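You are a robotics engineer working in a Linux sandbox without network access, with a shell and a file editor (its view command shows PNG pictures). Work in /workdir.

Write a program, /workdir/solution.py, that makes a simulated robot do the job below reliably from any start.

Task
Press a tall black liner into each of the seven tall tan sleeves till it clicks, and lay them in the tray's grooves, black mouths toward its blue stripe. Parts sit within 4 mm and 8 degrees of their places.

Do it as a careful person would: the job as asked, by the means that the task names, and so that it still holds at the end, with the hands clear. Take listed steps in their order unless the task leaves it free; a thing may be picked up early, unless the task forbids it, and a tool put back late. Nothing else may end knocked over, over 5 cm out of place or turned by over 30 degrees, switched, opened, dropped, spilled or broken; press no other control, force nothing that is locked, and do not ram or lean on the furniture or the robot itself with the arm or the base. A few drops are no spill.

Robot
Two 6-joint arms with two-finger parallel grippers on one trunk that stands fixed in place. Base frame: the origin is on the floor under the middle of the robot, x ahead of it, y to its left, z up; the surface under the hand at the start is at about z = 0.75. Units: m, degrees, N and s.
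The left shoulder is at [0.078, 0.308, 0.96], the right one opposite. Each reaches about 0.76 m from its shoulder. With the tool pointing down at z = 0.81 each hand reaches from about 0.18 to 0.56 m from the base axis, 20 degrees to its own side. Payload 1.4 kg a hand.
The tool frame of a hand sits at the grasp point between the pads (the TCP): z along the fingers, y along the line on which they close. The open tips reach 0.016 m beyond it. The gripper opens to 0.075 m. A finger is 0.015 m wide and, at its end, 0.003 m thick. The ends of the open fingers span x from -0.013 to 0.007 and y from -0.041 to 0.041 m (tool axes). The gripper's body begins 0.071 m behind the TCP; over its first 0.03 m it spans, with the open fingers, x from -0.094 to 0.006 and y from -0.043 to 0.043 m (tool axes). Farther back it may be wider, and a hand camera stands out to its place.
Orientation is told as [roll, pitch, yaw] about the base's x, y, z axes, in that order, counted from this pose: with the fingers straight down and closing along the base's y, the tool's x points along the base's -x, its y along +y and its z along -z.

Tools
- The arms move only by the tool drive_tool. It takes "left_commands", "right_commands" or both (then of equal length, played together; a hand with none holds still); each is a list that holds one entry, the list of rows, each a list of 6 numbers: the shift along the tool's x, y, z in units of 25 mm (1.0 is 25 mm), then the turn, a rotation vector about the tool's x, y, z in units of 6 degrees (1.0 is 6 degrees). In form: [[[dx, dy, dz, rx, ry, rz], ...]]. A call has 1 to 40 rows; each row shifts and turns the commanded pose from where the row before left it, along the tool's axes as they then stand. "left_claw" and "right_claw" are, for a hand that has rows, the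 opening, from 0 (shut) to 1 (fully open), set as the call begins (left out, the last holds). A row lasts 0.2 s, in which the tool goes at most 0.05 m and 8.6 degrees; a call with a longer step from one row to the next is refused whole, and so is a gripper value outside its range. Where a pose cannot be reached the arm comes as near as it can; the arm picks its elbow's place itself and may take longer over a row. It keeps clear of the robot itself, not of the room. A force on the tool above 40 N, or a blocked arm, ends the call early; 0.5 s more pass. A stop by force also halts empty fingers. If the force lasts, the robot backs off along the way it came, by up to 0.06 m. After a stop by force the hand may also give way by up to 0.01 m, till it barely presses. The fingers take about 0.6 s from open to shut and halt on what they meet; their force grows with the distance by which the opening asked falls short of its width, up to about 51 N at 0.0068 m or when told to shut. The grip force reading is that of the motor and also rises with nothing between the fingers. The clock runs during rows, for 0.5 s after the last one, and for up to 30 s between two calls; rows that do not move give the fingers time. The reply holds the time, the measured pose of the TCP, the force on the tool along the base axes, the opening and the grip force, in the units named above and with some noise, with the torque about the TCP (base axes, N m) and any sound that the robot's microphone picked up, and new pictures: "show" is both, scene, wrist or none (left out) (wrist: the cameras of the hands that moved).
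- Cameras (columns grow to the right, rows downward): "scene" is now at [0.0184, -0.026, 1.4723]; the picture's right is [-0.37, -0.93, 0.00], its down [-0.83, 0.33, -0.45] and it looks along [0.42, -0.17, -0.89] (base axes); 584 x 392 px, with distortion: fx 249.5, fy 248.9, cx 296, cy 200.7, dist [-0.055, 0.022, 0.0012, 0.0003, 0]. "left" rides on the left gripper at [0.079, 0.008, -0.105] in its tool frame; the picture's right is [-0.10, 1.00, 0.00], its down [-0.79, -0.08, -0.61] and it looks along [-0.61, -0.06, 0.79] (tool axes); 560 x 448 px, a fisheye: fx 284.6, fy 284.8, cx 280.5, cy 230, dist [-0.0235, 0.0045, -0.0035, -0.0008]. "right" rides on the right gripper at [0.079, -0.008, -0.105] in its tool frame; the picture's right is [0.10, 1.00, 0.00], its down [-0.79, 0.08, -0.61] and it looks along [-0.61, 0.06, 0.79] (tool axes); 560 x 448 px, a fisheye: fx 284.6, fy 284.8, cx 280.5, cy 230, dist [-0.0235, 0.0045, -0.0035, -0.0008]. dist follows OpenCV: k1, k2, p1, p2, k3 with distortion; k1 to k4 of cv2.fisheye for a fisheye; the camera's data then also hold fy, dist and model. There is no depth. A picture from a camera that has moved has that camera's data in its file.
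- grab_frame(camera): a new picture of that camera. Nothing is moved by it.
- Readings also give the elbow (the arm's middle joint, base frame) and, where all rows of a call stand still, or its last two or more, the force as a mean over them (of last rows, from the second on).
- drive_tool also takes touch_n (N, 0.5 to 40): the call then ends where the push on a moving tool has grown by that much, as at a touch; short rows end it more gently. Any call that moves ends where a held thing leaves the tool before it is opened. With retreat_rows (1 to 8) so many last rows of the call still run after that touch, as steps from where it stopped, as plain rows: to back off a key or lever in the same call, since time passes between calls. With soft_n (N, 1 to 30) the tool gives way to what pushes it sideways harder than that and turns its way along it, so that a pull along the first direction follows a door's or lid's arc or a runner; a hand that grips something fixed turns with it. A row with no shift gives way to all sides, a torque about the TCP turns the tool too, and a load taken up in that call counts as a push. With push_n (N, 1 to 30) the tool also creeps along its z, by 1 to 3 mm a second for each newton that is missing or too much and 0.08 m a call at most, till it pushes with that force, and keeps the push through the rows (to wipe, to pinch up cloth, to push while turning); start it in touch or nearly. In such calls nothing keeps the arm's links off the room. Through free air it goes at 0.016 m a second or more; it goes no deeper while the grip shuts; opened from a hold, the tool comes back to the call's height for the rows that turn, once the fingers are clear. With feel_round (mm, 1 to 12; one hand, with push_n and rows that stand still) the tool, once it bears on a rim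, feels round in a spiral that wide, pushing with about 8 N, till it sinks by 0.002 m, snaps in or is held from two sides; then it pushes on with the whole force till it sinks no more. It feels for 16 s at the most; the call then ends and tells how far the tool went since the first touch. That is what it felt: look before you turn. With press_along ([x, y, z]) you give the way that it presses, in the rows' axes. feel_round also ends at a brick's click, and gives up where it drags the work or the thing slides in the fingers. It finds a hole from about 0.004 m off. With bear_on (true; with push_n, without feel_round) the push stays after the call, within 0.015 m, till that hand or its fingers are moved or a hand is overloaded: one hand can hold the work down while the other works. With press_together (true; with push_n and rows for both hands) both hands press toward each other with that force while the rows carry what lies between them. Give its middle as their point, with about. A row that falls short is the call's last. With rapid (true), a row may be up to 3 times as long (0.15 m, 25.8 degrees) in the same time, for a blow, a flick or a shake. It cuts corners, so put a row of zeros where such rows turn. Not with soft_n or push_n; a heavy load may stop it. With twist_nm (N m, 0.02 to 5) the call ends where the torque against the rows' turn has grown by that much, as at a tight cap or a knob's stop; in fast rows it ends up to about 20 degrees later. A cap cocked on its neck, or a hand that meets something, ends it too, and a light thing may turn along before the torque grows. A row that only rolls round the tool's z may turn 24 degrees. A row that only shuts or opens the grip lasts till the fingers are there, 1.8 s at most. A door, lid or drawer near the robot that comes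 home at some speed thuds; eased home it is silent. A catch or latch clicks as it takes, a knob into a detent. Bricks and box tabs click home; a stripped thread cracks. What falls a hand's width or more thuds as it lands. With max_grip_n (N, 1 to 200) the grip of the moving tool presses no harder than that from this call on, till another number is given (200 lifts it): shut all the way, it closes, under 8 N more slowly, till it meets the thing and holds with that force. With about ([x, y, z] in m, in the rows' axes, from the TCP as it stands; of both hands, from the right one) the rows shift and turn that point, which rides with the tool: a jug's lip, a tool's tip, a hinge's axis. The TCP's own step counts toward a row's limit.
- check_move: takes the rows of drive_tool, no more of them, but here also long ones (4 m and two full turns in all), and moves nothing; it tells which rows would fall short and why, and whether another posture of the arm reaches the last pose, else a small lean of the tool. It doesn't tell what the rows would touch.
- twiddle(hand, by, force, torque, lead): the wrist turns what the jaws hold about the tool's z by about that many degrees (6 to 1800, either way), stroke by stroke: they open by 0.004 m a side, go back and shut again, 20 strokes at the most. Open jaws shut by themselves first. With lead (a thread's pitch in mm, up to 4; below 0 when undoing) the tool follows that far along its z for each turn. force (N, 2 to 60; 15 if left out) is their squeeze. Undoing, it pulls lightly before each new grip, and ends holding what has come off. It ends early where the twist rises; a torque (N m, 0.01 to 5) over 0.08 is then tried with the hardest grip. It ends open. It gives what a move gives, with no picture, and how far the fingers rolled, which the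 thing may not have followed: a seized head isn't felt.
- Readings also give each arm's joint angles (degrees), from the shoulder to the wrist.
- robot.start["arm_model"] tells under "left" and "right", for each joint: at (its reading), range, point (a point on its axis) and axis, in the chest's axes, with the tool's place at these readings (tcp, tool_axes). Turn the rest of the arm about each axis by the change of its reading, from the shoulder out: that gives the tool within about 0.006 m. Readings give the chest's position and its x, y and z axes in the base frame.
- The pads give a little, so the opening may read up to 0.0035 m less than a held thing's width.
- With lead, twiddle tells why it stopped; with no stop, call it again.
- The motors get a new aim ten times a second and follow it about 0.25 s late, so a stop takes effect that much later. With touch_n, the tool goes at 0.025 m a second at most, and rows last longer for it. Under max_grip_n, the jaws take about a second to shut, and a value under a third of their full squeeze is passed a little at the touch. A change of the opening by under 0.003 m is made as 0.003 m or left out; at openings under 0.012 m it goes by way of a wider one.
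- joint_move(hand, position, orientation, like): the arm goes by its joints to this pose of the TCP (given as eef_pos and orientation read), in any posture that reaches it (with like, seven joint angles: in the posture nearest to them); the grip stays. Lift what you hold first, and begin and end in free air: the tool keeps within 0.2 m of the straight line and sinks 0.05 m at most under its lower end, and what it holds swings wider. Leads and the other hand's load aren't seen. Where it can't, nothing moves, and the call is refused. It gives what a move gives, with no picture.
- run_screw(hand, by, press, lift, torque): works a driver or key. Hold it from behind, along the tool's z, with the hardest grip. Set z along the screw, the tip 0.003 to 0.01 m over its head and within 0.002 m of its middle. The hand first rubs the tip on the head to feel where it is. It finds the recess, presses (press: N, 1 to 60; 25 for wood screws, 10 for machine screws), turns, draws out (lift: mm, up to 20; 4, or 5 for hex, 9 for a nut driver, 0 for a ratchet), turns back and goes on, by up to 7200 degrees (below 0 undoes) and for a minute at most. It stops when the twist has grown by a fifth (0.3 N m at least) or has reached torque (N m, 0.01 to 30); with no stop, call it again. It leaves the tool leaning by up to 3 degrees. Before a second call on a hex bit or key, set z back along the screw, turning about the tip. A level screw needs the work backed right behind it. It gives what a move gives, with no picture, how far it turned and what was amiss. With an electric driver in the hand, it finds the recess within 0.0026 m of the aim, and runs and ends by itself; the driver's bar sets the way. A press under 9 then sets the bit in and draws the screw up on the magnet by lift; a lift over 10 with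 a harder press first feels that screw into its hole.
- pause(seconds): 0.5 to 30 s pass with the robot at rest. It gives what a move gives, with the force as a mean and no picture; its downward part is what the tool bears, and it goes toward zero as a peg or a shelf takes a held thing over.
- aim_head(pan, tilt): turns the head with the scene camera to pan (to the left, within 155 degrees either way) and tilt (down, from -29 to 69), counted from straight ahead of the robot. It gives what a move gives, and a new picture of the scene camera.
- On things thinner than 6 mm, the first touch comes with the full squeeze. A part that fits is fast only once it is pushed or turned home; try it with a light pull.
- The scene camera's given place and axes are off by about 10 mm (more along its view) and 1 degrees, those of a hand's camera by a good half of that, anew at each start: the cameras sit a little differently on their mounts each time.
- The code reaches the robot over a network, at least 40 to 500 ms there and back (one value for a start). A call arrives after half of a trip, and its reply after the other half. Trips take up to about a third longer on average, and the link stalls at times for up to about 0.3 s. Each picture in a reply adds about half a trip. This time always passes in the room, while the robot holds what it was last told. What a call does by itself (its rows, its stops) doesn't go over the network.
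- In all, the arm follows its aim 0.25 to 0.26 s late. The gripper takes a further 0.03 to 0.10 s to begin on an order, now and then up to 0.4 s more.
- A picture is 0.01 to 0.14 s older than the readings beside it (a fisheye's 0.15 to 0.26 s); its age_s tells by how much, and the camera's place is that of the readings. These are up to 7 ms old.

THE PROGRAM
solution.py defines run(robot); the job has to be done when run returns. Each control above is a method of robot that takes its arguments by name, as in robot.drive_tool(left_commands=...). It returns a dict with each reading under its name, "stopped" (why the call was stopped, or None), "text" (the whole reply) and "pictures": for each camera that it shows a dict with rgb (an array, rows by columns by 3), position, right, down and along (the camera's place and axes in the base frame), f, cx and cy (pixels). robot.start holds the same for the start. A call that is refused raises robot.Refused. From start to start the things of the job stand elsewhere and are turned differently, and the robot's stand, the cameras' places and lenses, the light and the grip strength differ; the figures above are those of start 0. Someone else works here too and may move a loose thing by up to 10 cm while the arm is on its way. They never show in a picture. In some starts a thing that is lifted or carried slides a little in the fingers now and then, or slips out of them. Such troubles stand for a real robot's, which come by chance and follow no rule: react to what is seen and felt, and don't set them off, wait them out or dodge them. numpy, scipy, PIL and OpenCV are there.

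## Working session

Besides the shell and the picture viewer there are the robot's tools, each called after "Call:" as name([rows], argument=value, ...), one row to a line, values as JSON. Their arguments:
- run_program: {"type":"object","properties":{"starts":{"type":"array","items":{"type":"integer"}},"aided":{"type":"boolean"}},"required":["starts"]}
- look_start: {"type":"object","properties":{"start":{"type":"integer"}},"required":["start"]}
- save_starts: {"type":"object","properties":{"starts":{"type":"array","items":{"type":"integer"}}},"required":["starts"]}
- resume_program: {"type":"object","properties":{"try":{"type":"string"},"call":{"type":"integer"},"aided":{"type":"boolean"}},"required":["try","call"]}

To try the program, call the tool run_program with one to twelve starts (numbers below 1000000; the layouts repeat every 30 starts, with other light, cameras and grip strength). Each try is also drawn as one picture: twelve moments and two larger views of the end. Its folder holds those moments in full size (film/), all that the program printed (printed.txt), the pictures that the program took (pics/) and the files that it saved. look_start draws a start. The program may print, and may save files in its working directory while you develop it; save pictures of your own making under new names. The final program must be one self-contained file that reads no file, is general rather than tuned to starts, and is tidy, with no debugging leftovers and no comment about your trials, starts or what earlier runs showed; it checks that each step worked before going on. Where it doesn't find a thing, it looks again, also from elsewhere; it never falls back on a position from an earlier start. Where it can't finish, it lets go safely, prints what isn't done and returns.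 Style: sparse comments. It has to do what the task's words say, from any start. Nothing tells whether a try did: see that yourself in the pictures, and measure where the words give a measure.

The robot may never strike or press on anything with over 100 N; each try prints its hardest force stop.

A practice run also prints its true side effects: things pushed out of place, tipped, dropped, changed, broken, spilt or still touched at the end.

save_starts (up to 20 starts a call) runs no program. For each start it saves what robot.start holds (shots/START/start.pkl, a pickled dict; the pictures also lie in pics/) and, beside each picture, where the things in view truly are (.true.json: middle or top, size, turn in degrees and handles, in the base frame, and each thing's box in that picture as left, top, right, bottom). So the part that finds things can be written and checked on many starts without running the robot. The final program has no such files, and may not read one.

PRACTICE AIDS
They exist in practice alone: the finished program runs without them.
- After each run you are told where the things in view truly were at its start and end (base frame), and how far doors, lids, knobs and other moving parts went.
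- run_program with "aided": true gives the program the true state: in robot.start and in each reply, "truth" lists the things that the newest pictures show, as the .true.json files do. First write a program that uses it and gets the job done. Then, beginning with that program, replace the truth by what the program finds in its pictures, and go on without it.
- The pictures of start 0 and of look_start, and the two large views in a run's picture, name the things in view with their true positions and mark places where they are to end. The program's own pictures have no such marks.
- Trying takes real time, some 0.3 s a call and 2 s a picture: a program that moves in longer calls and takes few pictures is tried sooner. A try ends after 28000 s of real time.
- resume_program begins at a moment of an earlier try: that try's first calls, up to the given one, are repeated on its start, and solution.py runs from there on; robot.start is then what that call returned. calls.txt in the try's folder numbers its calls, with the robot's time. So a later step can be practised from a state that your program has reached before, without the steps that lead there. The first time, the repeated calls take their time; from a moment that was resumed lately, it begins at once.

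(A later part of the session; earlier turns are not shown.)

```bash
cd /workdir; cat src/m2_parts.py src/m3_room.py
```

```text
# ---------------------------------------------------------------- the parts

class Shape:
    """A solid of revolution. Stations are (place along the axis toward the mouth, radius) in mm; a seam is where
    the colour changes. Lying on the table, its middle is at the height bed and its axis rises by rake."""

    def __init__(self, name, closed_end, sides, bulges, mouth, waist, seams=(), bed=11.5, rake=0):
        self.name, self.waist, self.bed, self.rake = name, waist / 1000, bed / 1000, rake
        self.sides, self.rings = np.array(sides) / 1000, np.array([closed_end, mouth, *seams]) / 1000
        self.bulges = np.array([closed_end, *bulges, mouth]) / 1000
        self.half, self.radius = mouth[0] / 1000, 0.0115

    def outline(self, centre, axis, eye):
        """The points of the silhouette and the seams as seen from eye, their tangents and outward directions."""
        ahead = (eye - centre) @ axis
        aside = eye - centre - ahead * axis
        away, toward = norm(aside), unit(aside)
        s, r = np.vstack([self.sides, self.sides, np.repeat(self.rings, 16, 0)]).T
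        grazing = np.arccos(np.minimum(self.sides[:, 1] / away, 1))
        angle = np.r_[-grazing, grazing, np.tile(np.arange(16) + 0.5, len(self.rings)) * np.pi / 8]
        ring = (np.arange(len(s)) - 2 * len(self.sides)) // 16
        radial = np.cos(angle)[:, None] * toward + np.sin(angle)[:, None] * np.cross(axis, toward)
        facing = np.cos(angle) * away - r
        end_on = abs(ahead) > 2 * away + self.half
        shown = np.where(ring >= 0, end_on | (np.sign(s * (ahead - s)) * facing < -0.25 * away), away > 1.5 * r)
        tangents = np.where(ring[:, None] >= 0, np.cross(axis, radial), axis)
        points = centre + s[:, None] * axis + r[:, None] * radial
        rays = unit(eye - points)
        normal = unit(np.cross(rays, tangents))
        leaving = (ring < 2)[:, None] * radial + ((ring >= 0) * np.sign(s))[:, None] * axis
        outward = normal * np.sign(dot(normal, leaving))[:, None]
        for along, size in self.bulges if abs(ahead) > self.half else ():
            through = points + rays * ((along - s) / (rays @ axis))[:, None] + 0.0003 * outward
            shown &= (np.abs(s - along) < 0.0035) | (norm(through - centre - along * axis) > size + 0.0001)
        shown = np.where(ring == 2, facing > 0.3 * away + 0.012, shown)
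        return points[shown], tangents[shown], outward[shown]

    def likeness(self, view):
        return view.black if self is LINER else view.tan if self is SLEEVE else view.either

    def resting(self, place, axis, floor):
        """A part that stands or lies at this place."""
        if abs(axis[2]) > 0.7:
            return Part(self, np.r_[place[:2], floor + self.half], UP * np.sign(axis[2]))
        return Part(self, np.r_[place[:2], floor + self.bed], unit(axis * [1, 1, 0]) + self.rake * UP)


BAMBOO = np.array([(-25, 11.5), (-19, 11.1), (-13, 10.9), (-7, 10.85), (-1, 11.1), (12, 11.25), (17, 11), (23, 11.5)])
SLEEVE = Shape('sleeve', (-28.8, 11.2), BAMBOO, [(5.5, 11.8)], (29, 11.9), 11.2)
LINER = Shape('liner', (-27.3, 8.6), [(s, 9.5) for s in range(-23, 20, 6)], [], (27.3, 11.3), 9.5, bed=10.5, rake=0.036)
CASE = Shape('case', (-30.3, 11.2), BAMBOO - [1.5, 0], [(4, 11.8), (27.5, 11.9)], (30.3, 11.3), 11.2, [(27.5, 11.6)])
COLLAR, ENDS = 0.003, np.array([-0.028, 0.028])

FREE = np.array([0.02, 0.02, 0.004, 0.15, 0.15, 0.5])
RESTING = np.array([0.02, 0.02, 0.0004, 0.02, 0.02, 0.5])
LEANING = np.array([0.003, 0.003, 0.001, 0.1, 0.1, 0.5])


class Part:
    """axis points to the mouth, and sureness tells how plainly the pictures have shown which end that is."""

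    def __init__(self, shape, centre, axis, in_hand=False):
        self.shape, self.centre, self.axis, self.in_hand = shape, np.array(centre, float), unit(axis), in_hand
        self.sureness, self.pressed, self.failures = 0, False, 0

    def moved(self, T=np.eye(4)):
        part = copy.copy(self)
        part.centre, part.axis = turned(T, self.centre) + T[:3, 3], turned(T, self.axis)
        return part

    def take_pose(self, other):
        self.centre, self.axis = other.centre, other.axis

    def at(self, along):
        return self.centre + np.multiply.outer(along, self.axis)

    def stands(self):
        return abs(self.axis[2]) > 0.7

    def hull(self, margin=0, radius=None):
        ring = carried(frame_of(self.axis), ((radius or self.shape.radius) + margin) * heading(np.arange(12) * np.pi / 6))
        return np.vstack([self.at(s * (self.shape.half + margin)) + ring for s in (-1, 1)])

    def distance(self, points):
        d = points - self.centre
        along = d @ self.axis
        return outside(np.abs(along) - self.shape.half, np.sqrt(np.abs(dot(d, d) - along ** 2)) - self.shape.radius)

    def marks(self, view, reach, hidden):
        """The outline's points, which are in view, which have an edge near, its pixel, and the normals."""
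        points, tangents, outward = self.shape.outline(self.centre, self.axis, view.T[:3, 3])
        at, normal = view.across(points, tangents, outward)
        mask = view.unmasked if self.in_hand else view.free
        image, likeness = (view.dark, view.black) if self.shape is LINER else (view.warmth, view.tan)
        seen, found, pixel = view.edges(image, at, normal, reach, 1.5, mask, likeness)
        along = (points - self.centre) @ self.axis
        collar = (self.shape is CASE) & (along > CASE.half - 0.001)
        pale = (self.shape is SLEEVE and self.axis[2] < -0.7) & (along < -0.028) & ~found
        for some, image, least, likeness in ((collar, view.dark, 1.5, view.either), (pale, view.red, 10, None)):
            if some.any():
                _, found[some], pixel[some] = view.edges(image, at[some], normal[some], reach, least, mask, likeness)
        seen &= ~hidden(view, points)
        return points, seen, found & seen, pixel, normal

    def coverage(self, view):
        """By how many pixels its own colour outweighs others within the silhouette, and the silhouette's size."""
        mask = np.zeros(view.red.shape, np.uint8)
        view.fill(mask, self.hull(radius=self.shape.waist))
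        if self.shape is not LINER and (view.T[:3, 3] - self.centre) @ self.axis < -self.shape.half:
            view.fill(mask, self.hull()[:12], 0)
        mask = mask * (view.unmasked if self.in_hand else view.free)
        return np.sum(mask * (2 * self.shape.likeness(view) - 1)), mask.sum() + 1

    def fit(self, views, hidden, doubt=FREE, axes=np.eye(3), reaches=(0.005, 0.003, 0.0015)):
        """Fits the silhouettes. doubt tells how far it may shift along and turn about the given axes.
        Gives the share of the outline that is in view and the share of that which lies on edges."""
        before, x = self.moved(), np.zeros(6)

        def motion(x):
            R = rot(x[..., 3:] @ axes.T)
            return pose(R, before.centre + x[..., :3] @ axes.T - turned(R, before.centre))

        scales = [v.focal[0] / norm(v.T[:3, 3] - self.centre) for v in views]
        for reach in reaches:
            marks = [self.marks(v, max(2, round(reach * s)), hidden) for v, s in zip(views, scales)]
            undo = inverse(motion(x))

            def misfit(x):
                return np.hstack([dot(v.pixels(carried(motion(x) @ undo, points[found])) - pixel[found], normal[found])
                                  / max(1, reach * s / 2)
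                                  for v, s, (points, _, found, pixel, normal) in zip(views, scales, marks)])
            for _ in range(2):
                H, g = linearised(misfit, x, 0.7)
                x = x - np.linalg.solve(H + np.diag(doubt ** -2), g + x / doubt ** 2)
            self.take_pose(before.moved(motion(x)))
        return self.agreement(views, hidden)

    def agreement(self, views, hidden):
        in_view, seen, good = 0, np.zeros(2), np.zeros(2)
        for view in views:
            points, visible, found, pixel, _ = self.marks(view, 3, hidden)
            tolerance = 0.7 + 0.0004 * view.focal[0] / norm(view.T[:3, 3] - self.centre)
            on_end = (np.abs((points - self.centre) @ self.axis) > 0.027).astype(int)
            in_view = max(in_view, visible.mean())
            np.add.at(seen, on_end, visible)
            np.add.at(good, on_end, found & (norm(pixel - view.pixels(points)) < tolerance))
        return in_view, min(good.sum() / max(seen.sum(), 1), (good[1] + 1) / (seen[1] + 1) + 0.25)

    def refit(self, view, hidden, doubt, nudges=(), axes=np.eye(3), least=0.6):
        """Like fit, but where that fails it begins anew from each nudge. Leaves the part alone if none helps."""
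        results, (covered, size) = [], self.coverage(view)
        for x in np.vstack([np.zeros(6), *nudges]):
            trial = Part(self.shape, self.centre + axes @ x[:3], rot(axes @ x[3:]) @ self.axis, self.in_hand)
            in_view, share = trial.fit([view], hidden, doubt, axes, (0.004, 0.0025, 0.0012))
            share -= 4 * max(0, (covered - trial.coverage(view)[0]) / size - 0.04)
            results.append((share * min(1, in_view / 0.35) - 0.05 * x.any(), in_view, share, trial))
            if results[-1][0] > 0.87:
                break
        _, in_view, share, best = max(results, key=lambda result: result[0])
        if in_view > 0.25 and share > least:
            self.take_pose(best)
            return True
        return False

    def end_votes(self, view, hidden, end):
        """Numbers above 0 where this end looks like the mouth, below 0 where it doesn't."""
        shape, face = self.shape, self.at(end * self.shape.half)
        to_eye, near = unit(view.T[:3, 3] - face), norm(view.T[:3, 3] - face) < 0.28
        sideways, facing = unit(np.cross(self.axis, to_eye)), end * self.axis @ to_eye
        back = np.cross(sideways, self.axis)
        spots = face + np.array([0 * back, 0.005 * sideways, -0.005 * sideways, 0.004 * back, -0.004 * back])
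        mask = view.unmasked if self.in_hand else view.free

        def shown(image, points):
            lifted = points + 0.002 * to_eye
            clear = (view.values(mask, points) > 0.99).all() and not hidden(view, lifted).any()
            return view.values(image, points) if clear else np.full(len(points), np.nan)

        if shape is LINER:
            for side in (-1, 1):
                ear = self.at(end * 0.0264) + np.outer([0.007, 0.0105, 0.015], side * sideways)
                inner, middle, outer = shown(view.light, ear)
                if outer > inner + 15:
                    yield (0.45 - np.clip((middle - inner) / (outer - inner), 0, 1)) * 3
        elif shape is CASE and facing > (-0.3 if near else 0.3):
            half_ring = heading(np.arange(-2, 3) * np.pi / 5) @ np.array([back, sideways, UP])
            if facing < 0.3:
                vote = np.minimum(4 * shown(view.black, self.at(end * 0.0288) + 0.011 * half_ring[1:4]).mean() - 1, 1)
            else:
                rim = np.vstack([self.at(end * s) - 0.0102 * half_ring for s in (0.0273, 0.0303)])
                vote = np.minimum(1 - 2 * shown(view.tan, rim).max(), 4 * shown(view.black, spots).mean() - 1)
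            if np.isfinite(vote):
                yield vote if near and facing > 0 else max(vote, 0)
        elif shape is SLEEVE and facing > 0.2:
            brown = np.median(shown(view.warmth, spots) / (shown(view.red, spots) + 8))
            if np.isfinite(brown):
                yield np.clip(max((brown - 0.36) / 0.15, 5 * np.median(shown(view.black, spots)) - 4), -1, 1)

    def orient(self, views, hidden):
        """Weighs anew which end is the mouth, and tells whether that has turned the part round."""
        votes = [end * vote for view in views for end in (-1, 1) for vote in self.end_votes(view, hidden, end)]
        sureness = self.sureness + np.sum(votes) / (len(votes) + 0.5)
        self.axis, self.sureness = -self.axis if sureness < 0 else self.axis, abs(sureness)
        return sureness < 0

    def recast(self, views, hidden):
        """Makes a sleeve a case if it shows a liner's collar, and a case a sleeve if it plainly has none."""
        middle = self.at(-COLLAR / 2 * (self.shape is CASE))
        cases = [Part(CASE, middle + end * COLLAR / 2 * self.axis, end * self.axis) for end in (-1, 1)]
        collars = [np.mean([vote for view in views for vote in case.end_votes(view, hidden, 1)] or [0]) for case in cases]
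        if self.shape is SLEEVE and max(collars) > 0.3:
            self.take_pose(cases[np.argmax(collars)])
            self.shape, self.sureness = CASE, max(collars)
        elif self.shape is CASE and collars[0] < 0.3 and collars[1] < -0.5:
            self.shape, self.centre, self.sureness = SLEEVE, middle, 0


def outside(*gaps):
    """Signed distance from a box or a cylinder, given the distances beyond its faces."""
    return np.sqrt(sum(np.maximum(g, 0) ** 2 for g in gaps)) + np.minimum(np.maximum.reduce(gaps), 0)


# ---------------------------------------------------------------- the room

CELL, CORNER = 0.003, np.array([0.12, -0.75])
CELLS = CORNER + CELL * np.moveaxis(np.mgrid[:240, :460], 0, -1)
STAND_FRONT, STAND_BOTTOM, STAND_TOP = 0.166, 0.83, 0.86
DISH_FLOOR, GROOVE_FLOOR, NEST_FLOOR = TABLE + 0.004, TABLE + 0.004, TABLE + 0.008
GROOVES, GROOVE_MIDDLE = 0.044 * np.arange(-3, 4), -0.0007


def level(z):
    return np.dstack([CELLS, np.broadcast_to(z, CELLS.shape[:2])])


def on_map(image, points):
    uv = (points[..., :2] - CORNER)[..., ::-1] / CELL
    return sample(image, np.clip(uv, 0, np.array(image.shape[::-1]) - 1))


def distances(mask):
    """Signed distance from the edge of a region of the map."""
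    inner, outer = (cv2.distanceTransform(m.astype(np.uint8), cv2.DIST_L2, 5) for m in (mask, ~mask))
    return np.minimum(outer - inner, 1000) * CELL


def opened(mask, size):
    return cv2.morphologyEx(mask.astype(np.uint8), cv2.MORPH_OPEN, np.ones((size, size), np.uint8)) > 0


def oblong(half_x, half_y, yaw, rim):
    """A template that is positive within a rectangle and negative on a rim around it."""
    size = int((np.hypot(half_x, half_y) + 1.5 * rim) / CELL)
    xy = CELL * np.moveaxis(np.mgrid[-size:size + 1, -size:size + 1], 0, -1) @ about(UP, yaw)[:2, :2]
    gap = np.max(np.abs(xy) - [half_x, half_y], -1)
    inner, outer = (gap < 0) & (gap > -2 * rim), (gap > CELL / 2) & (gap < rim)
    return (inner / inner.sum() - outer / outer.sum()).astype(np.float32)


def matches(image, half_x, half_y, yaws, rim):
    scores = np.array([cv2.filter2D(image.astype(np.float32), -1, oblong(half_x, half_y, yaw, rim)) for yaw in yaws])
    return scores.max(0), yaws[scores.argmax(0)]


def peaks(score, least):
    found = np.argwhere((score > least) & (score >= cv2.dilate(score, np.ones((7, 7), np.uint8))))
    return sorted(map(tuple, found), key=lambda cell: -score[cell])[:25]


class Room:
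    """What stands on the table. dish is the grey tray that the sleeves come on."""

    def __init__(self):
        self.tray, self.rack, self.nest = self.fixtures = fixtures()
        self.dish = Fixture((0.12, 0.085), 0.016, [])
        self.parts, self.arms = [], []
        self.mat = np.zeros(CELLS.shape[:2], np.float32)
        self.clutter = [(distances(CELLS[..., 0] > 0.58), 0.28)]

    def everything(self):
        return self.parts + [arm.held for arm in self.arms if arm.held]

    def lacking(self, shape):
        """Whether there can be one more part of this shape than are known."""
        count = [part.shape for part in self.everything()].count
        return count(CASE) + max(count(SLEEVE) * (shape is not LINER), count(LINER) * (shape is not SLEEVE)) < WANTED

    def boxes(self, skip=()):
        for fixture in self.fixtures:
            if fixture.where is not None and fixture not in skip:
                yield fixture.frame(), np.r_[fixture.half, 0]
        if self.dish.where is not None:
            for k, side in ((0, -1), (0, 1), (1, -1), (1, 1)):
                half = np.r_[self.dish.half, 0]
                middle, half[k] = side * (half[k] - 0.003) * np.eye(3)[k], 0.004
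                yield self.dish.frame() @ pose(p=middle), half
            yield shifted(self.dish.frame(), (DISH_FLOOR - self.dish.top) * UP), np.r_[self.dish.half, 0]

    def distance(self, points, skip=(), clutter=True):
        """From the nearest thing, the robot's stand and the table included."""
        flat = points.reshape(-1, 3)
        plate = np.maximum(flat[:, 2] - STAND_TOP, STAND_BOTTOM - flat[:, 2])
        d = np.minimum(flat[:, 2] - TABLE, outside(flat[:, 0] - STAND_FRONT - 0.002, plate))
        for image, height in self.clutter if clutter else ():
            d = np.minimum(d, outside(on_map(image, flat), flat[:, 2] - TABLE - height))
        low = flat[:, 2] < TABLE + 0.17
        near, least = flat[low], d[low]
        if len(near):
            lo, hi = near.min(0), near.max(0)
            for T, half in self.boxes(skip):
                x, y, z = carried(inverse(T), near).T
                least = np.minimum(least, outside(np.abs(x) - half[0], np.abs(y) - half[1], z))
            for part in self.parts:
                if part not in skip and np.all((part.centre > lo - 0.08) & (part.centre < hi + 0.08)):
                    least = np.minimum(least, part.distance(near))
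        d[low] = least
        return d.reshape(points.shape[:-1])

    def hider(self, *skip):
        """A test for the points that things other than these hide from a view."""
        def hidden(view, points):
            steps = np.r_[0.004:0.03:0.005, 0.03:0.125:0.01][:, None, None]
            return self.distance(points + steps * unit(view.T[:3, 3] - points), skip, False).min(0) < 0.0005
        return hidden

    def within(self, fixture, points, margin=0):
        if fixture.where is None:
            return np.zeros(points.shape[:-1], bool)
        local = turned(inverse(fixture.frame()), points - fixture.frame()[:3, 3])
        return np.all(np.abs(local[..., :2]) < fixture.half + margin, -1)

    def in_nest(self, part):
        return part.stands() and norm(part.centre[:2] - self.nest.where[:2]) < 0.006

    def seated(self, part):
        local = part.moved(inverse(self.tray.frame()))
        return (part.shape is CASE and np.abs(local.centre[0] - GROOVES).min() < 0.003
                and abs(local.centre[1] - GROOVE_MIDDLE) < 0.004 and -local.axis[1] > np.cos(4.5 * DEG))

    def floor(self, points):
        z = np.where(self.within(self.dish, points), DISH_FLOOR, TABLE)
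        z = np.where(self.within(self.rack, points), self.rack.top, z)
        z = np.where(self.within(self.nest, points, -0.02), NEST_FLOOR, z)
        return np.where(self.within(self.tray, points), GROOVE_FLOOR, z)

    def space(self, points):
        """How far points lie within the free mat and away from the parts."""
        return np.min([on_map(self.mat, points)] + [part.distance(points) for part in self.parts], 0)

    def cover(self, view, things):
        """Which pixels show the table around these things."""
        mask = view.free.copy()
        for thing in things:
            if isinstance(thing, Part):
                view.fill(mask, thing.hull(0.0025), 0)
            elif thing.where is not None:
                rim = thing.points[thing.outline] + 0.004 * thing.outward[thing.outline]
                view.fill(mask, carried(thing.frame(), np.vstack([rim, rim - (thing.top - TABLE) * UP])), 0)
        return mask

    def matted(self, views, z, things):
        """For each cell of the map, how many views show it and how many of them show the blue or green mat."""
        seen, mat = 0, 0
        for view in views:
            uv = view.pixels(level(z))
            rgb, clear = sample(view.rgb, uv), sample(self.cover(view, things), uv) > 0.99
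            seen = seen + clear
            mat = mat + (clear & (rgb[..., 0] + 6 < 0.8 * np.max(rgb[..., 1:], -1)))
        return seen, mat

    def find_dish(self, views):
        seen, mat = self.matted(views, TABLE + 0.012, self.fixtures)
        solid = np.where(seen > 0, mat < 0.2 * seen, 0.3)
        score, yaw = matches(solid, *self.dish.half, np.arange(0, 180, 2) * DEG, 0.012)
        best = np.unravel_index(np.argmax(score), score.shape)
        self.dish.where = np.r_[CELLS[best], yaw[best]] if score[best] > 0.55 else None

    def chart(self, views):
        """Maps the free mat and the clutter: what is broad is taken to be tall."""
        seen, mat = self.matted(views, TABLE, [*self.fixtures, self.dish, *self.parts])
        vacated = np.any([part.distance(level(part.centre[2])) < 0.012 for part in self.parts], 0)
        self.mat = distances(~opened((mat > 0) | vacated & (self.floor(level(TABLE)) == TABLE), 2))
        other = (seen >= 2) & (mat == 0) & (CELLS[..., 0] > 0.21)
        tall = opened(other, 13) | opened((mat == 0) & (CELLS[..., 0] > 0.56), 35)
        self.clutter = [(distances(tall), 0.28), (distances(opened(other, 3)), 0.014)]

    def fused(self, views, shape, z):
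        total, seen = 0, 0
        for view in views:
            points = level(z)
            uv = view.pixels(points)
            weight = (sample(view.free, uv) > 0.99) * np.maximum(unit(view.T[:3, 3] - points)[..., 2] - 0.3, 0)
            total, seen = total + weight * sample(shape.likeness(view), uv), seen + weight
        return (total / np.maximum(seen, 0.1)) ** 2

    def guesses(self, views, shape):
        floor = self.floor(level(TABLE))
        lying = floor + shape.bed
        score, yaw = matches(self.fused(views, shape, lying), shape.half, shape.waist, np.arange(0, 180, 10) * DEG, 0.008)
        for cell in peaks(score, 0.3):
            yield Part(shape, np.r_[CELLS[cell], lying[cell]], heading(yaw[cell]))
        column = np.minimum(*(self.fused(views, shape, floor + shape.half + dz) for dz in (-0.018, 0.018)))
        for cell in peaks(matches(column, 0.009, 0.009, np.zeros(1), 0.008)[0], 0.35):
            yield Part(shape, np.r_[CELLS[cell], floor[cell] + shape.half], UP)

    def measure(self, part, views):
        """Fits a part freely, then as if it stood or lay flat if that does as well. Gives the share that fits."""
        hidden, reaches = self.hider(part), (0.003, 0.0015)
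        in_view, share = part.fit(views, hidden, FREE if len(views) > 1 else RESTING, reaches=reaches)
        flat = part.shape.resting(part.centre, part.axis, self.floor(part.centre))
        flat_share = flat.fit(views, hidden, RESTING, reaches=reaches)[1]
        if flat_share > share - 0.07:
            part.centre, part.axis, share = flat.centre, flat.axis, flat_share
        return share if in_view > 0.3 and part.hull()[:, 2].min() > TABLE - 0.004 else 0

    def seek(self, views, shape):
        """Parts of this shape that the views show and that aren't known yet, the best first."""
        fits = []
        for part in self.guesses(views, shape):
            chosen = best_views(views, part)
            if chosen and self.is_new(part):
                in_view, share = part.fit(chosen, self.hider(), FREE if len(chosen) > 2 else RESTING)
                if in_view > 0.5 and share > 0.5:
                    fits.append((share, part, chosen))
        for _, part, chosen in sorted(fits, key=lambda fit: -fit[0]):
            if self.is_new(part):
                yield part, chosen

    def seek_in_nest(self, views):
        """Whatever fills the nest's hole is entered as the part that it is most like."""
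        trials = [shape.resting(self.nest.where, axis, NEST_FLOOR) for shape, axis in ((SLEEVE, UP), (SLEEVE, -UP), (CASE, UP))]
        chosen, hole = best_views(views, trials[0]), trials[0].at(np.array([-0.017, -0.01]))
        filled = [view.values(view.either, hole).mean() for view in chosen if view.sees(hole).all()]
        if filled and np.mean(filled) > 0.5 and self.is_new(trials[0]):
            part = max(trials, key=lambda trial: trial.fit(chosen, self.hider(), LEANING)[1])
            part.orient(chosen, self.hider())
            self.parts.append(part)

    def recast(self, part, views):
        if part.shape is CASE or part.shape is SLEEVE and self.lacking(LINER):
            part.recast(views, self.hider(part))

    def take_stock(self, views):
        """Checks the known parts against the views and seeks the others. Tells whether all are accounted for."""
        self.find_dish(views)
        for part in list(self.parts):
            chosen = best_views(views, part)
            if chosen and part.agreement(chosen, self.hider(part))[0] > 0.5:
                if self.measure(part, chosen) < 0.65 or part.orient(chosen, self.hider(part)):
                    self.parts.remove(part)
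        for shape in filter(self.lacking, (SLEEVE, LINER, CASE)):
            for part, chosen in self.seek(views, shape):
                part.orient(chosen, self.hider())
                if self.lacking(shape) and self.measure(part, chosen) > 0.7:
                    self.parts.append(part)
        self.seek_in_nest(views)
        for part in self.parts:
            self.recast(part, best_views(views, part))
        self.chart(views)
        return not self.lacking(SLEEVE) and not self.lacking(LINER)

    def is_new(self, part):
        return all(other.distance(part.at(np.array([-0.015, 0, 0.015]))).min() > 0.002 for other in self.parts)


def best_views(views, part, count=5):
    box = part.at(np.linspace(-0.03, 0.03, 5))
    showing = [v for v in views if v.sees(box).mean() > 0.5 and norm(v.T[:3, 3] - part.centre) < 0.6]
    return sorted(showing, key=lambda v: norm(v.T[:3, 3] - part.centre) / v.sees(box).mean())[:count]
```

```bash
cd /workdir; cat src/m4_arm.py src/m5_look.py src/m6_hand.py
```

```text
# ---------------------------------------------------------------- moving an arm

JAW = 0.075
HOVER = 0.045
BACKLASH = np.array([0.17, 0.32, 0.17, 0.17, 0.35, 0.1]) * DEG


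def finger_points():
    """Points on one finger's surface, y counted from its inner face."""
    rows = []
    for z in (16, 12, 8, 4, 0, -5, -10, -17, -24, -31, -40, -50, -62):
        back = np.interp(-z, [-16, 0, 30, 38, 45, 50], [-4, -19, -46, -62, -80, -96])
        thick = np.interp(-z, [-16, 0, 10, 20, 30, 55], [3, 5.7, 7.5, 11, 16, 25])
        rows += [(x, thick, z) for x in np.linspace(back, 7, int(np.ceil((7 - back) / 13)) + 1)] + [(back, 0, z), (7, 0, z)]
    return np.array(rows) / 1000


FINGER = finger_points()
HOUSING = np.vstack([np.c_[grid([-88, -58, -28, 2], [-37, -12, 12, 37], [-72, -84]), np.full(32, 9)],
                     [[-83, y, -97, 15] for y in (-15, 15)], [[-44, 0, z, 34] for z in (-110, -138, -166)],
                     [[x, 0, -115, 12] for x in (5, 25, 45, 65)]]) / 1000


def rest_rows(count):
    return [[0.0] * 6] * count


class Arm(ArmModel):
    """held is the part between the fingers, in the tool's frame, and width the opening with which it was taken."""

    def __init__(self, robot, side, room, sounds):
        super().__init__(robot.start, side)
        self.robot, self.room, self.sounds, self.reply = robot, room, sounds, robot.start
        self.other, self.held, self.width = None, None, 0
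        self.slack, self.lag = np.zeros((2, 6))
        self.shunned = []

    def joints(self):
        q, rest = self.readings(self.reply)
        return backward(forward(q) @ rest)[0]

    def opening(self):
        return self.reply[self.side + '_opening']

    def tool(self):
        q, rest = self.readings(self.reply)
        return self.true_pose(q + self.slack) @ rest

    def links(self, q):
        """Spheres round the arm above the hand."""
        elbow, pitch, wrist, _ = chain(q + self.bent(q, self.errors))
        ends = np.stack([0 * elbow, elbow, pitch, wrist[..., :3, 3]], -2)
        centres = np.array([np.interp(np.r_[0.4:2:0.17, 2, 2.5], range(4), w) for w in np.eye(4)]).T @ ends
        return carried(self.shoulder @ twist(self.errors[:6]), centres), np.full(centres.shape[-2], 0.045)

    def hand(self, opening):
        """Spheres round the hand, in the tool's frame; the fingertips get the least margin."""
        fingers = np.vstack([on_finger(FINGER, opening, side) for side in (-1, 1)])
        lens = self.mount()[:3, 3] - 0.004 * self.mount()[:3, 2]
        return np.vstack([fingers, HOUSING[:, :3], lens]), np.r_[0.0016 - 0.04 * fingers[:, 2], HOUSING[:, 3], 0.021]

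    def bulk(self):
        """A few large spheres round the whole arm as it stands."""
        centres, radii = self.links(self.joints())
        hand = np.array([[0, 0, -5, 45], [-15, 0, -55, 62], [-65, 0, -70, 60], [-44, 0, -125, 42], [-44, 0, -170, 42],
                         [30, 0, -115, 22], [60, 0, -115, 22], [86, 0, -114, 26]]) / 1000
        return np.vstack([centres, carried(self.tool(), hand[:, :3])]), np.r_[radii, hand[:, 3]]

    def pieces(self):
        """Convex sets of points that cover the arm as it stands."""
        ball = unit(grid(*[[-1, 0.01, 1]] * 3))
        housing = grid([-0.097, 0.011], [-0.046, 0.046], [-0.063, -0.095])
        centres, radii = self.bulk()
        far = norm(centres - self.tool()[:3, 3]) > 0.11
        return ([carried(self.tool(), piece) for piece in [*finger_pieces(self.opening()), housing]]
                + [centre + radius * ball for centre, radius in zip(centres[far], radii[far])])

    def gaps(self, q, opening, skip=(), load=None, other=True):
        """For each posture, how far each sphere of the arm is from touching something."""
        points, radii = self.hand(opening)
        if load:
            points = np.vstack([points, load.at(np.linspace(-1, 1, 5) * (load.shape.half - 0.008))])
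            radii = np.r_[radii, np.full(5, 0.012)]
        hand, (links, thick) = carried(self.true_pose(q), points), self.links(q)
        spheres = np.concatenate([hand, links], -2)
        gaps = self.room.distance(spheres, skip)
        as_read = carried(self.shoulder @ forward(q), points)
        pedestal = outside(np.hypot(hand[..., 0] - 0.06, np.abs(hand[..., 1]) - 0.3) - 0.06, hand[..., 2] - 1.01)
        stand = outside(as_read[..., 0] - STAND_FRONT, as_read[..., 2] - STAND_TOP)
        gaps[..., :len(points)] = np.minimum(gaps[..., :len(points)], np.minimum(stand - 0.002 - 0.35 * radii, pedestal))
        if other:
            centres, sizes = self.other.bulk()
            coarse = spheres[..., ::3, :]
            gaps[..., ::3] = np.minimum(gaps[..., ::3], np.min(norm(coarse[..., None, :] - centres) - sizes, -1) - 0.01)
        return gaps - np.r_[radii, thick]

    def strain(self, T):
        """Joint angles for tool poses, and a cost that grows toward the limits of the arm."""
        q, spare = self.joints_for(T)
        room = np.minimum(q - LOWEST, HIGHEST - q) - np.array([2, 2, 2, 2.5, 8, 3]) * DEG
        cost = 0.5 * np.exp(-np.maximum(room, 0) / (6 * DEG)).sum(-1) + np.exp(-np.maximum(spare, 0) / 0.012)
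        cost += sum(5 * np.exp(-(norm(q - bad) / 0.25) ** 2) for bad in self.shunned)
        return q, np.where((room.min(-1) > 0) & (spare > 0.005), cost, np.inf)

    def appraise(self, T, opening, skip=(), rise=HOVER):
        """What it costs to take up these tool poses from above; infinite where that can't be done."""
        q, cost = self.strain(T)
        cost = (cost + self.strain(shifted(T, rise * UP))[1]) / 2
        corners = carried(T, np.array([[-0.096, 0, -0.05], [0.086, 0, -0.114], [-0.044, 0, -0.166]]))
        ok = np.isfinite(cost) & (corners[..., 2].min(-1) > TABLE + 0.005)
        gaps = self.gaps(q[ok], opening, skip, other=False)
        crowding = np.exp(-np.maximum(gaps, 0) / 0.003).sum(-1)
        cost[ok] += np.where(gaps.min(-1, initial=1) > 0, 0.3 * np.log1p(crowding) + 0.3 * crowding.clip(0, 50) ** 0.5, np.inf)
        return np.where(ok, cost, np.inf)

    def call(self, rows, claw=None, **options):
        if claw is not None:
            options[self.side + '_claw'] = float(np.clip(claw / JAW, 0, 1))
        self.reply = self.other.reply = self.robot.drive_tool(**{self.side + '_commands': [rows]}, **options)
        self.sounds.extend(str(self.reply.get('heard', '')).replace(',', ' ').split())
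        for arm in (self, self.other):
            if arm.held and arm.opening() < arm.width - 0.006:
                name, arm.held = arm.held.shape.name, None
                raise Trouble(f'the {name} slipped out of the {arm.side} hand')
        if self.reply['stopped']:
            raise Stopped(f'the {self.side} arm was stopped: {self.reply["stopped"]}')

    def run(self, poses, rest=0, show='none', **options):
        """Moves the commanded pose by the steps between these poses."""
        steps = inverse(poses[:-1]) @ poses[1:]
        rows = np.c_[steps[:, :3, 3] / 0.025, rotvec(steps[:, :3, :3]) / (6 * DEG)].tolist() + rest_rows(rest)
        for k in range(0, len(rows), 40):
            self.call(rows[k:k + 40], show=show if k + 40 >= len(rows) else 'none', **options)

    def follow(self, way, pace=1.0, **options):
        """Runs through joint angles, easing in and out and making up for the joints' play."""
        way = np.vstack([self.joints(), way])
        fine = np.linspace(0, len(way) - 1, 16 * len(way))
        dense = np.stack([np.interp(fine, range(len(way)), w) for w in way.T], 1)
        steps = inverse(forward(dense[:-1])) @ forward(dense[1:])
        effort = np.r_[0, np.cumsum(np.maximum(norm(steps[:, :3, 3]) / 0.04, norm(rotvec(steps[:, :3, :3])) / (7.5 * DEG)))]
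        count = int(np.ceil(1.6 * effort[-1] / pace + 1e-6))
        marks = effort[-1] * (1 - np.cos(np.pi * np.arange(1, count + 1) / count)) / 2
        aims = np.stack([np.interp(np.r_[0, marks], effort, d) for d in dense.T], 1)
        lags = [self.lag]
        for step in np.diff(aims, axis=0):
            lags.append(np.clip(lags[-1] + step, -BACKLASH, BACKLASH))
        self.lag = lags[-1]
        self.run(forward(aims + lags), **options)

    def line(self, T, pace=0.5, **options):
        poses = between(self.tool(), T, np.linspace(0, 1, 6)[1:])
        self.follow(self.joints_for(poses)[0] - self.slack, pace, **options)

    def off(self, T):
        return T[:3, 3] - self.tool()[:3, 3]

    def expect(self, T, tolerance):
        """Objects if the tool hasn't got to this pose, and shuns the posture from then on."""
        if norm(self.off(T)) > tolerance:
            self.shunned.append(self.joints_for(T)[0])
            raise Stopped(f'the {self.side} hand did not get where it was sent')

    def route(self, goal, opening, rng):
        """Joint angles that lead to the goal clear of everything."""
        start = self.joints()

        def raised(q, rise):
            return np.clip(self.joints_for(shifted(self.true_pose(q), rise * UP))[0], LOWEST + 0.02, HIGHEST - 0.02)

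        def judge(way):
            way = np.array([start, *way, goal])
            length = norm(np.diff(way, axis=0) * [0.45, 0.4, 0.3, 0.2, 0.15, 0.08])
            marks, covered = np.linspace(0, length.sum(), int(length.sum() / 0.012) + 3), np.r_[0, np.cumsum(length)]
            gap = self.gaps(np.stack([np.interp(marks, covered, w) for w in way.T], 1), opening, load=self.held).min(-1)
            wanted = np.minimum(0.02, np.minimum(gap[0] + 0.25 * marks, gap[-1] + 0.25 * marks[::-1]))
            if gap.min() < min(0.002, gap[0] - 0.001, gap[-1] - 0.001):
                return np.inf, 1
            lack = np.maximum(wanted - gap - 0.002, 0).max()
            return length.sum() + 60 * lack, lack

        ways = [[]] + [[raised(start, a), raised(goal, b)] for a, b in ((0.03, 0.03), (0.06, 0.06), (0.11, 0.11))]
        best = np.inf, None
        for k in range(60):
            if k < len(ways):
                way = ways[k]
            else:
                middle = (start + goal) / 2 + rng.normal([0, -0.3, 0, 0, 0, 0], 0.25)
                way = [raised(start, rng.uniform(0.01, 0.1)), np.clip(middle, LOWEST + 0.1, HIGHEST - 0.1),
                       raised(goal, rng.uniform(0.01, 0.1))]
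            cost, lack = judge(way)
            if cost < best[0]:
                best = cost, way
            if lack < 0.001 or (k > 15 and best[1] is not None):
                break
        if best[1] is None:
            raise Trouble(f'no clear way for the {self.side} arm')
        return [*best[1], goal]


# ---------------------------------------------------------------- looking around

BENCH = grid(np.arange(0.15, 0.72, 0.06), np.arange(-0.54, 0.37, 0.06), [TABLE])


class Team:
    """Both arms, the room and the ways to keep the picture of it true."""

    def __init__(self, robot):
        self.rng, self.refused = np.random.default_rng(0), robot.Refused
        self.room, self.sounds = Room(), []
        self.arms = self.room.arms = [Arm(robot, side, self.room, self.sounds) for side in ('right', 'left')]
        self.right, self.left = self.arms
        self.right.other, self.left.other = self.left, self.right
        self.calibration = Calibration(self.arms, self.room)

    def move(self, arm, q, claw=None, pace=1.0, look=False):
        arm.slack = np.zeros(6)
        way = arm.route(q, max(arm.opening(), claw or 0), self.rng)
        arm.follow(way, pace, claw=claw, **({'rest': 2, 'show': 'wrist'} if look else {}))
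        if norm(arm.off(arm.true_pose(q))) > 0.01: note('arrived', arm.off(arm.true_pose(q)) * 1e3)
        arm.expect(arm.true_pose(q), 0.015)

    def park(self, arm):
        q = np.array([25 * arm.sign, -12, 8, 78, 0, 0]) * DEG
        if norm(arm.joints() - q) > 0.15:
            self.move(arm, q)

    def travel(self, arm, q, **options):
        self.park(arm.other)
        self.move(arm, q, **options)

    def picture(self, arm):
        if arm.side not in arm.reply['pictures']:
            arm.call(rest_rows(2), show='wrist')
        loads = [a.held.moved(a.tool()).hull(0.0015) for a in self.arms if a.held]
        view = View(arm, arm.reply, arm.other.pieces(), loads)
        arm.reply = dict(arm.reply, pictures={})
        return view

    def look(self, arm):
        """Takes a picture and corrects the arm's and the fixtures' places by it."""
        view, calibration = self.picture(arm), self.calibration
        for fixture in calibration.known():
            slots = calibration.slots(fixture)
            calibration.covariance[slots, slots] += fixture.loose * np.array([0.0003, 0.0003, 0.001]) ** 2
        frames = {f: f.frame() for f in calibration.known()}
        riders = [part for part in self.room.parts if self.room.within(self.room.tray, part.centre)]
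        lost = [f for f in calibration.locate(view) if not calibration.find(f, view)]
        calibration.solve([view], keep=True)
        arm.slack = view.slack
        view.changed = lost + [f for f, T in frames.items() if np.abs((f.frame() - T)[:3] * [0.1, 0.1, 0, 1]).max() > 0.004]
        for part in riders:
            part.take_pose(part.moved(self.room.tray.frame() @ inverse(frames[self.room.tray])))
        note('look', arm.side, {self.room.fixtures.index(f): int(m[0].sum()) for f, m in view.marks.items()}, view.slack / DEG, 'lost' * len(lost))
        return view

    def in_sight(self, arm, q, points):
        """How well the camera shows each point from each posture, from 0 to 1."""
        tool = arm.true_pose(q)
        eye = carried(tool, arm.mount()[None, :3, 3])
        x, y, z = np.moveaxis(carried(inverse(tool), points) - arm.mount()[:3, 3], -1, 0)
        far = norm(points - eye)
        rays = eye - points
        inside = (x < 0.1 * z) & (x > -0.55 * z) & (np.abs(y) < 0.68 * far)
        for z in (STAND_BOTTOM, STAND_TOP):
            inside &= points[:, 0] + rays[..., 0] / rays[..., 2] * (z - TABLE) > STAND_FRONT
        return inside * np.clip((rays[..., 2] / far - 0.45) * 4, 0, 1) * np.minimum(0.3 / far, 1)

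    def vantage(self, arm, points, weights, curiosity=0):
        """A posture, clear of everything, from which the camera shows the weighted points."""
        low, high = np.array([[-70, -25, -55, -10, -50, -105], [35, 65, 45, 83, 50, 105]]) * DEG
        q = self.rng.uniform(low, high, (12000, 6)) * [arm.sign, 1, 1, 1, 1, 1]
        tool = arm.true_pose(q)
        q = q[(tool[:, 2, 2] < -0.55) & (tool[:, 2, 3] > TABLE + 0.11) & (tool[:, 2, 3] < TABLE + 0.33)]
        gain = self.in_sight(arm, q, points) @ weights / np.sum(weights)
        gain -= 0.03 * norm((q - arm.joints()) * [1.5, 1, 1, 0.7, 0.7, 0.5])
        if curiosity:
            corners = [carried(f.frame(), grid(*np.outer(f.half, [-1, 1]), [0])) for f in self.calibration.known()]
            held = self.in_sight(arm, q, np.vstack(corners)).clip(0, 0.5).mean(-1) * 2
            q, gain = q[held > 0.5], (gain + 0.3 * held)[held > 0.5]
            doubt = self.calibration.doubt(arm, q)
            gain += curiosity * (np.log(doubt) - 2 * np.log(np.maximum(doubt, 0.012)))
        for some in np.array_split(q[np.argsort(-gain)][:600], 12):
            clear = arm.gaps(some, JAW, load=arm.held, other=False).min(-1, initial=1) > 0.035
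            if clear.any():
                return some[clear][0]
        raise Trouble(f'no place for the {arm.side} arm to look from')

    def calibrate(self):
        """Learns the arms' errors from a round of pictures, and gives these."""
        for fixture in self.room.fixtures:
            fixture.where = None
        self.calibration = calibration = Calibration(self.arms, self.room)
        views, seen = [], np.zeros(len(BENCH))
        for arm in self.arms:
            arm.errors = np.zeros(len(ARM_DOUBT))
            error = inverse(arm.nominal_mount) @ calibration.find_fingers(View(arm, arm.robot.start))
            arm.errors[12:18] = np.r_[error[:3, 3], rotvec(error[:3, :3])]
        for arm in self.arms:
            count = 0
            for _ in range(20):
                lacking = [f for f in self.room.fixtures if f.where is None]
                if count >= 8 and not lacking:
                    break
                weights = 0.35 ** seen
                if lacking:
                    weights = (weights + 0.08) * (np.abs(BENCH[:, 1] + 0.08) < 0.3) * (BENCH[:, 0] < 0.57)
                q = self.vantage(arm, BENCH, weights, 0 if lacking else 0.25)
                self.travel(arm, q, claw=JAW if count < 2 else 0.055, look=True)
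                view = self.picture(arm)
                seen += self.in_sight(arm, q, BENCH)
                if count < 3:
                    calibration.find_fingers(view)
                for fixture in calibration.locate(view, views):
                    calibration.find(fixture, view, views)
                for fixture in lacking:
                    if view.marks or not calibration.known() and fixture.loose:
                        calibration.find(fixture, view, views, (1,) if view.marks else (0.88, 1, 1.12))
                if view.marks:
                    views.append(view)
                    count += 1
            else:
                raise Trouble('the tray, the rack and the nest could not be made out')
        for view in views:
            result = calibration.mark(view, 2, calibration.known())
            calibration.mark(view, 3, [f for f, (_, share) in result.items() if share > 0.7])
        calibration.solve(views, keep=True)
        calibration.pin()
        return views


# ---------------------------------------------------------------- grips and places

SPREADS = 0.012, 0.007
ROLLS = np.array([0, -7, 7, -15, 15, -24, 24, -33, 33]) * DEG
TURNS = np.arange(0, 360, 10) * DEG
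TILT = 16 * DEG
REGRASP = 2.5


def side_grip(slant, flip, along, depth):
    """The tool's pose in a part's frame. slant is 0 from the mouth and 90 from the side; with flip 1 the camera
    is on the mouth's side; the fingertips lie at along and reach depth beyond the axis."""
    z = -np.array([np.sin(slant * DEG), 0, np.cos(slant * DEG)])
    R = np.stack([np.cross(flip * EY, z), flip * EY, z], 1)
    tips = FINGER_END[::2] @ R.T
    return pose(R, [-depth - tips[:, 0].min(), 0, along - tips[:, 2].mean()])


def on_pad(grip, points):
    x, _, z = carried(inverse(grip), points).T
    return (x < 0.007) & (z < 0.016) & (x - z > -0.02)


class Grips:
    """Tool poses in a part's frame, what each costs, and the width between the fingers."""

    def __init__(self, poses, costs, width):
        self.poses, self.costs, self.width = np.array(poses), np.array(costs), width


def grips_for(shape, tight):
    depth = 0.001 if tight else 0.0045 if shape is CASE else 0.0065
    spine, flange = grid([0], [0], np.arange(-0.026, 0.0261, 0.001)), grid([-0.007, 0, 0.007], [0], [0.023, 0.027])
    poses, costs = [], []
    for slant, flip, along in grid([0, 15, 30, 45, 52, 60, 70, 80, 90, 100, 110, 120, 130, 150], [-1, 1], [-0.01, 0.007, 0.016]):
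        grip = side_grip(slant, flip, along, depth)
        contact = on_pad(grip, spine).sum()
        if contact > 4 and not (shape is LINER and on_pad(grip, flange).any() and 30 < slant):
            poses.append(grip)
            costs.append(np.exp(-contact / 8) + 15 * abs(along))
    ends = [pose(np.stack([np.cross(flip * UP, -EX), flip * UP, -EX], 1), [0.016 - depth, 0.0015 * flip, 0]) for flip in (-1, 1)]
    return Grips(poses, costs, 2 * shape.waist), Grips(ends, [1.2, 1.2], 2 * shape.half)


def grip_of(held):
    y = np.cross(held.axis, -UP) if abs(held.axis[1]) > 0.7 else EY - held.axis[1] * held.axis
    y = unit(y) * (1 if np.cross(y, held.axis)[2] < 0 else -1)
    return inverse(pose(np.stack([np.cross(y, held.axis), y, held.axis], 1), held.centre))


def nearest_stance(part, grip, T):
    """The tool pose for this grip whose turn about the part's axis is most like T's."""
    frame = frame_of(part.axis, part.centre)
    M = (inverse(frame) @ T @ inverse(grip))[:2, :2]
    return frame @ pose(about(UP, np.arctan2(M[1, 0] - M[0, 1], M[0, 0] + M[1, 1]))) @ grip


def tipped(T, pivot, angle):
    """Tool poses turned about their own y, through a point."""
    R = rot(angle * T[..., :3, 1])
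    return pose(R, pivot - turned(R, pivot)) @ T


class Place:
    """Where a part can go. With a fixture it is given in that one's frame; depth is that of a hole."""

    def __init__(self, part, fixture=None, depth=0):
        self.local, self.fixture, self.depth = part, fixture, depth

    def part(self):
        return self.local.moved(self.fixture.frame() if self.fixture else np.eye(4))


class Planner(Team):
    def rate(self, arm, parts, grips, spread=SPREADS[0], depth=0, rolls=ROLLS):
        """For each of these parts, which all stand or all lie, and each grip: the best stance and its cost."""
        turns = TURNS if parts[0].stands() else rolls
        frames = np.array([frame_of(part.axis, part.centre) for part in parts])
        T = frames[:, None, None] @ pose(about(UP, turns)) @ grips.poses[:, None]
        opening, skip = min(grips.width + spread, JAW), parts[:1]
        cost = arm.appraise(T, opening, skip) + (not parts[0].stands()) * np.abs(turns)
        steepness = unit(turned(T, arm.mount()[:3, 3]))[..., 2]
        cost += (2 if depth else 0.5) * (1 - steepness)
        if depth:
            ok = np.isfinite(cost) & (np.abs(T[..., 2, 1]) < 0.3)
            ok[ok] = np.isfinite(arm.appraise(shifted(T[ok], -0.003 * UP), grips.width))
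            entries = self.entries(arm, T[ok], parts[0], depth, opening)
            cost[ok] += entries.min(0, initial=np.inf) / 2 + 2 * np.exp(-arm.joints_for(T[ok])[1] / 0.03)
            cost[~ok] = np.inf
        best = cost.argmin(-1)[..., None]
        return np.take_along_axis(cost, best, -1)[..., 0], np.take_along_axis(T, best[..., None, None], 2)[:, :, 0]

    def entries(self, arm, T, part, depth, opening):
        """The costs of coming into a hole tilted the one way and the other."""
        tip = part.at(-part.shape.half)
        return np.array([arm.appraise(shifted(tipped(T, tip, angle), (depth - 0.006) * UP), opening, rise=0.035)
                         for angle in (-TILT, TILT)])

    def rate_places(self, arm, places, grips):
        if not places:
            return np.zeros((0, len(grips.poses))), np.zeros((0, len(grips.poses), 4, 4))
        return self.rate(arm, [place.part() for place in places], grips, 0.009, places[0].depth, ROLLS[:3])

    def layovers(self, shape, standing):
        """Free places on the mat, those for lying and those for standing along given axes, with what each costs."""
        room, lying, upright = self.room, [], []
        points = grid(np.arange(0.24, 0.6, 0.012), np.arange(-0.5, 0.4, 0.012), [TABLE + 0.012])
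        space = room.space(points)
        score = np.where(space > 0.026, np.minimum(space, 0.06) - 0.08 * norm(points[:, :2] - room.nest.where[:2]), -np.inf)
        for _ in range(14):
            if np.isinf(score.max()):
                break
            spot = points[np.argmax(score)]
            score[norm(points - spot) < 0.055] = -np.inf
            lying += [shape.resting(spot, axis, TABLE) for axis in heading(TURNS[::2])]
            upright += [shape.resting(spot, axis, TABLE) for axis in standing]
        for parts in (lying, upright):
            space = np.array([room.space(part.at(np.array([-0.02, 0, 0.02]))).min() for part in parts])
            if np.any(space > 0.024):
                yield [part for part, s in zip(parts, space) if s > 0.024], np.exp((0.024 - space[space > 0.024]) / 0.012)

    def detours(self, shape, places):
        """Layovers from which the places can be reached, with the costs of the rest of the way from each."""
        families = [(arm, grips, grips.costs + self.rate_places(arm, places, grips)[0].min(0, initial=np.inf))
                    for arm in self.arms for grips in grips_for(shape, False)]
        for parts, cost in self.layovers(shape, [UP] * (shape is SLEEVE)):
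            onward = np.full(len(parts), 30.0)
            for arm, grips, final in families:
                useful = np.argsort(final)[:min(10, np.isfinite(final).sum())]
                if len(useful):
                    some = Grips(grips.poses[useful], final[useful], grips.width)
                    onward = np.minimum(onward, np.min(self.rate(arm, parts, some, rolls=ROLLS[:1])[0] + some.costs, 1))
            best = np.argsort(onward + cost)[:6 if parts[0].stands() else 50]
            yield [parts[k] for k in best], (onward + cost)[best] + REGRASP

    def ways(self, arm, grips, places, detours):
        """For each grip, the cheapest place or layover that it reaches: cost, place and stance."""
        options = [(places, *self.rate_places(arm, places, grips))]
        for parts, onward in detours:
            cost, T = self.rate(arm, parts, grips, 0.009, rolls=ROLLS[:1])
            options.append(([Place(part) for part in parts], cost + onward[:, None], T))
        where = [place for option in options for place in option[0]]
        cost, T = (np.concatenate([option[k] for option in options]) for k in (1, 2))
        return [(cost[k, g], where[k], T[k, g]) for g, k in enumerate(cost.argmin(0))]

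    def choose(self, parts, places):
        """The part, arm and grip with which one of the places is best reached."""
        detours, plans = list(self.detours(parts[0].shape, places)), []
        for tight, spread in enumerate(SPREADS):
            for arm in self.arms:
                for grips in grips_for(parts[0].shape, tight):
                    rated = [self.rate(arm, [part], grips, spread) for part in parts]
                    cost = np.array([cost[0] + grips.costs + part.failures * self.rng.uniform(0.5, 3, len(grips.costs))
                                     for part, (cost, _) in zip(parts, rated)])
                    useful = np.flatnonzero(np.isfinite(cost.min(0)))
                    if len(useful):
                        ways = self.ways(arm, Grips(grips.poses[useful], 0, grips.width), places, detours)
                        for g, k, (onward, _, _) in zip(useful, cost.argmin(0)[useful], ways):
                            plans.append((cost[k, g] + onward + 3 * tight,
                                          (arm, parts[k], grips.poses[g], rated[k][1][0, g], grips.width, spread)))
            if plans and min(cost for cost, _ in plans) < 15:
                break
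        cost, plan = min(plans, key=lambda plan: plan[0], default=(np.inf, None))
        if np.isinf(cost):
            raise Trouble(f'no {parts[0].shape.name} can be reached')
        return cost, plan
```

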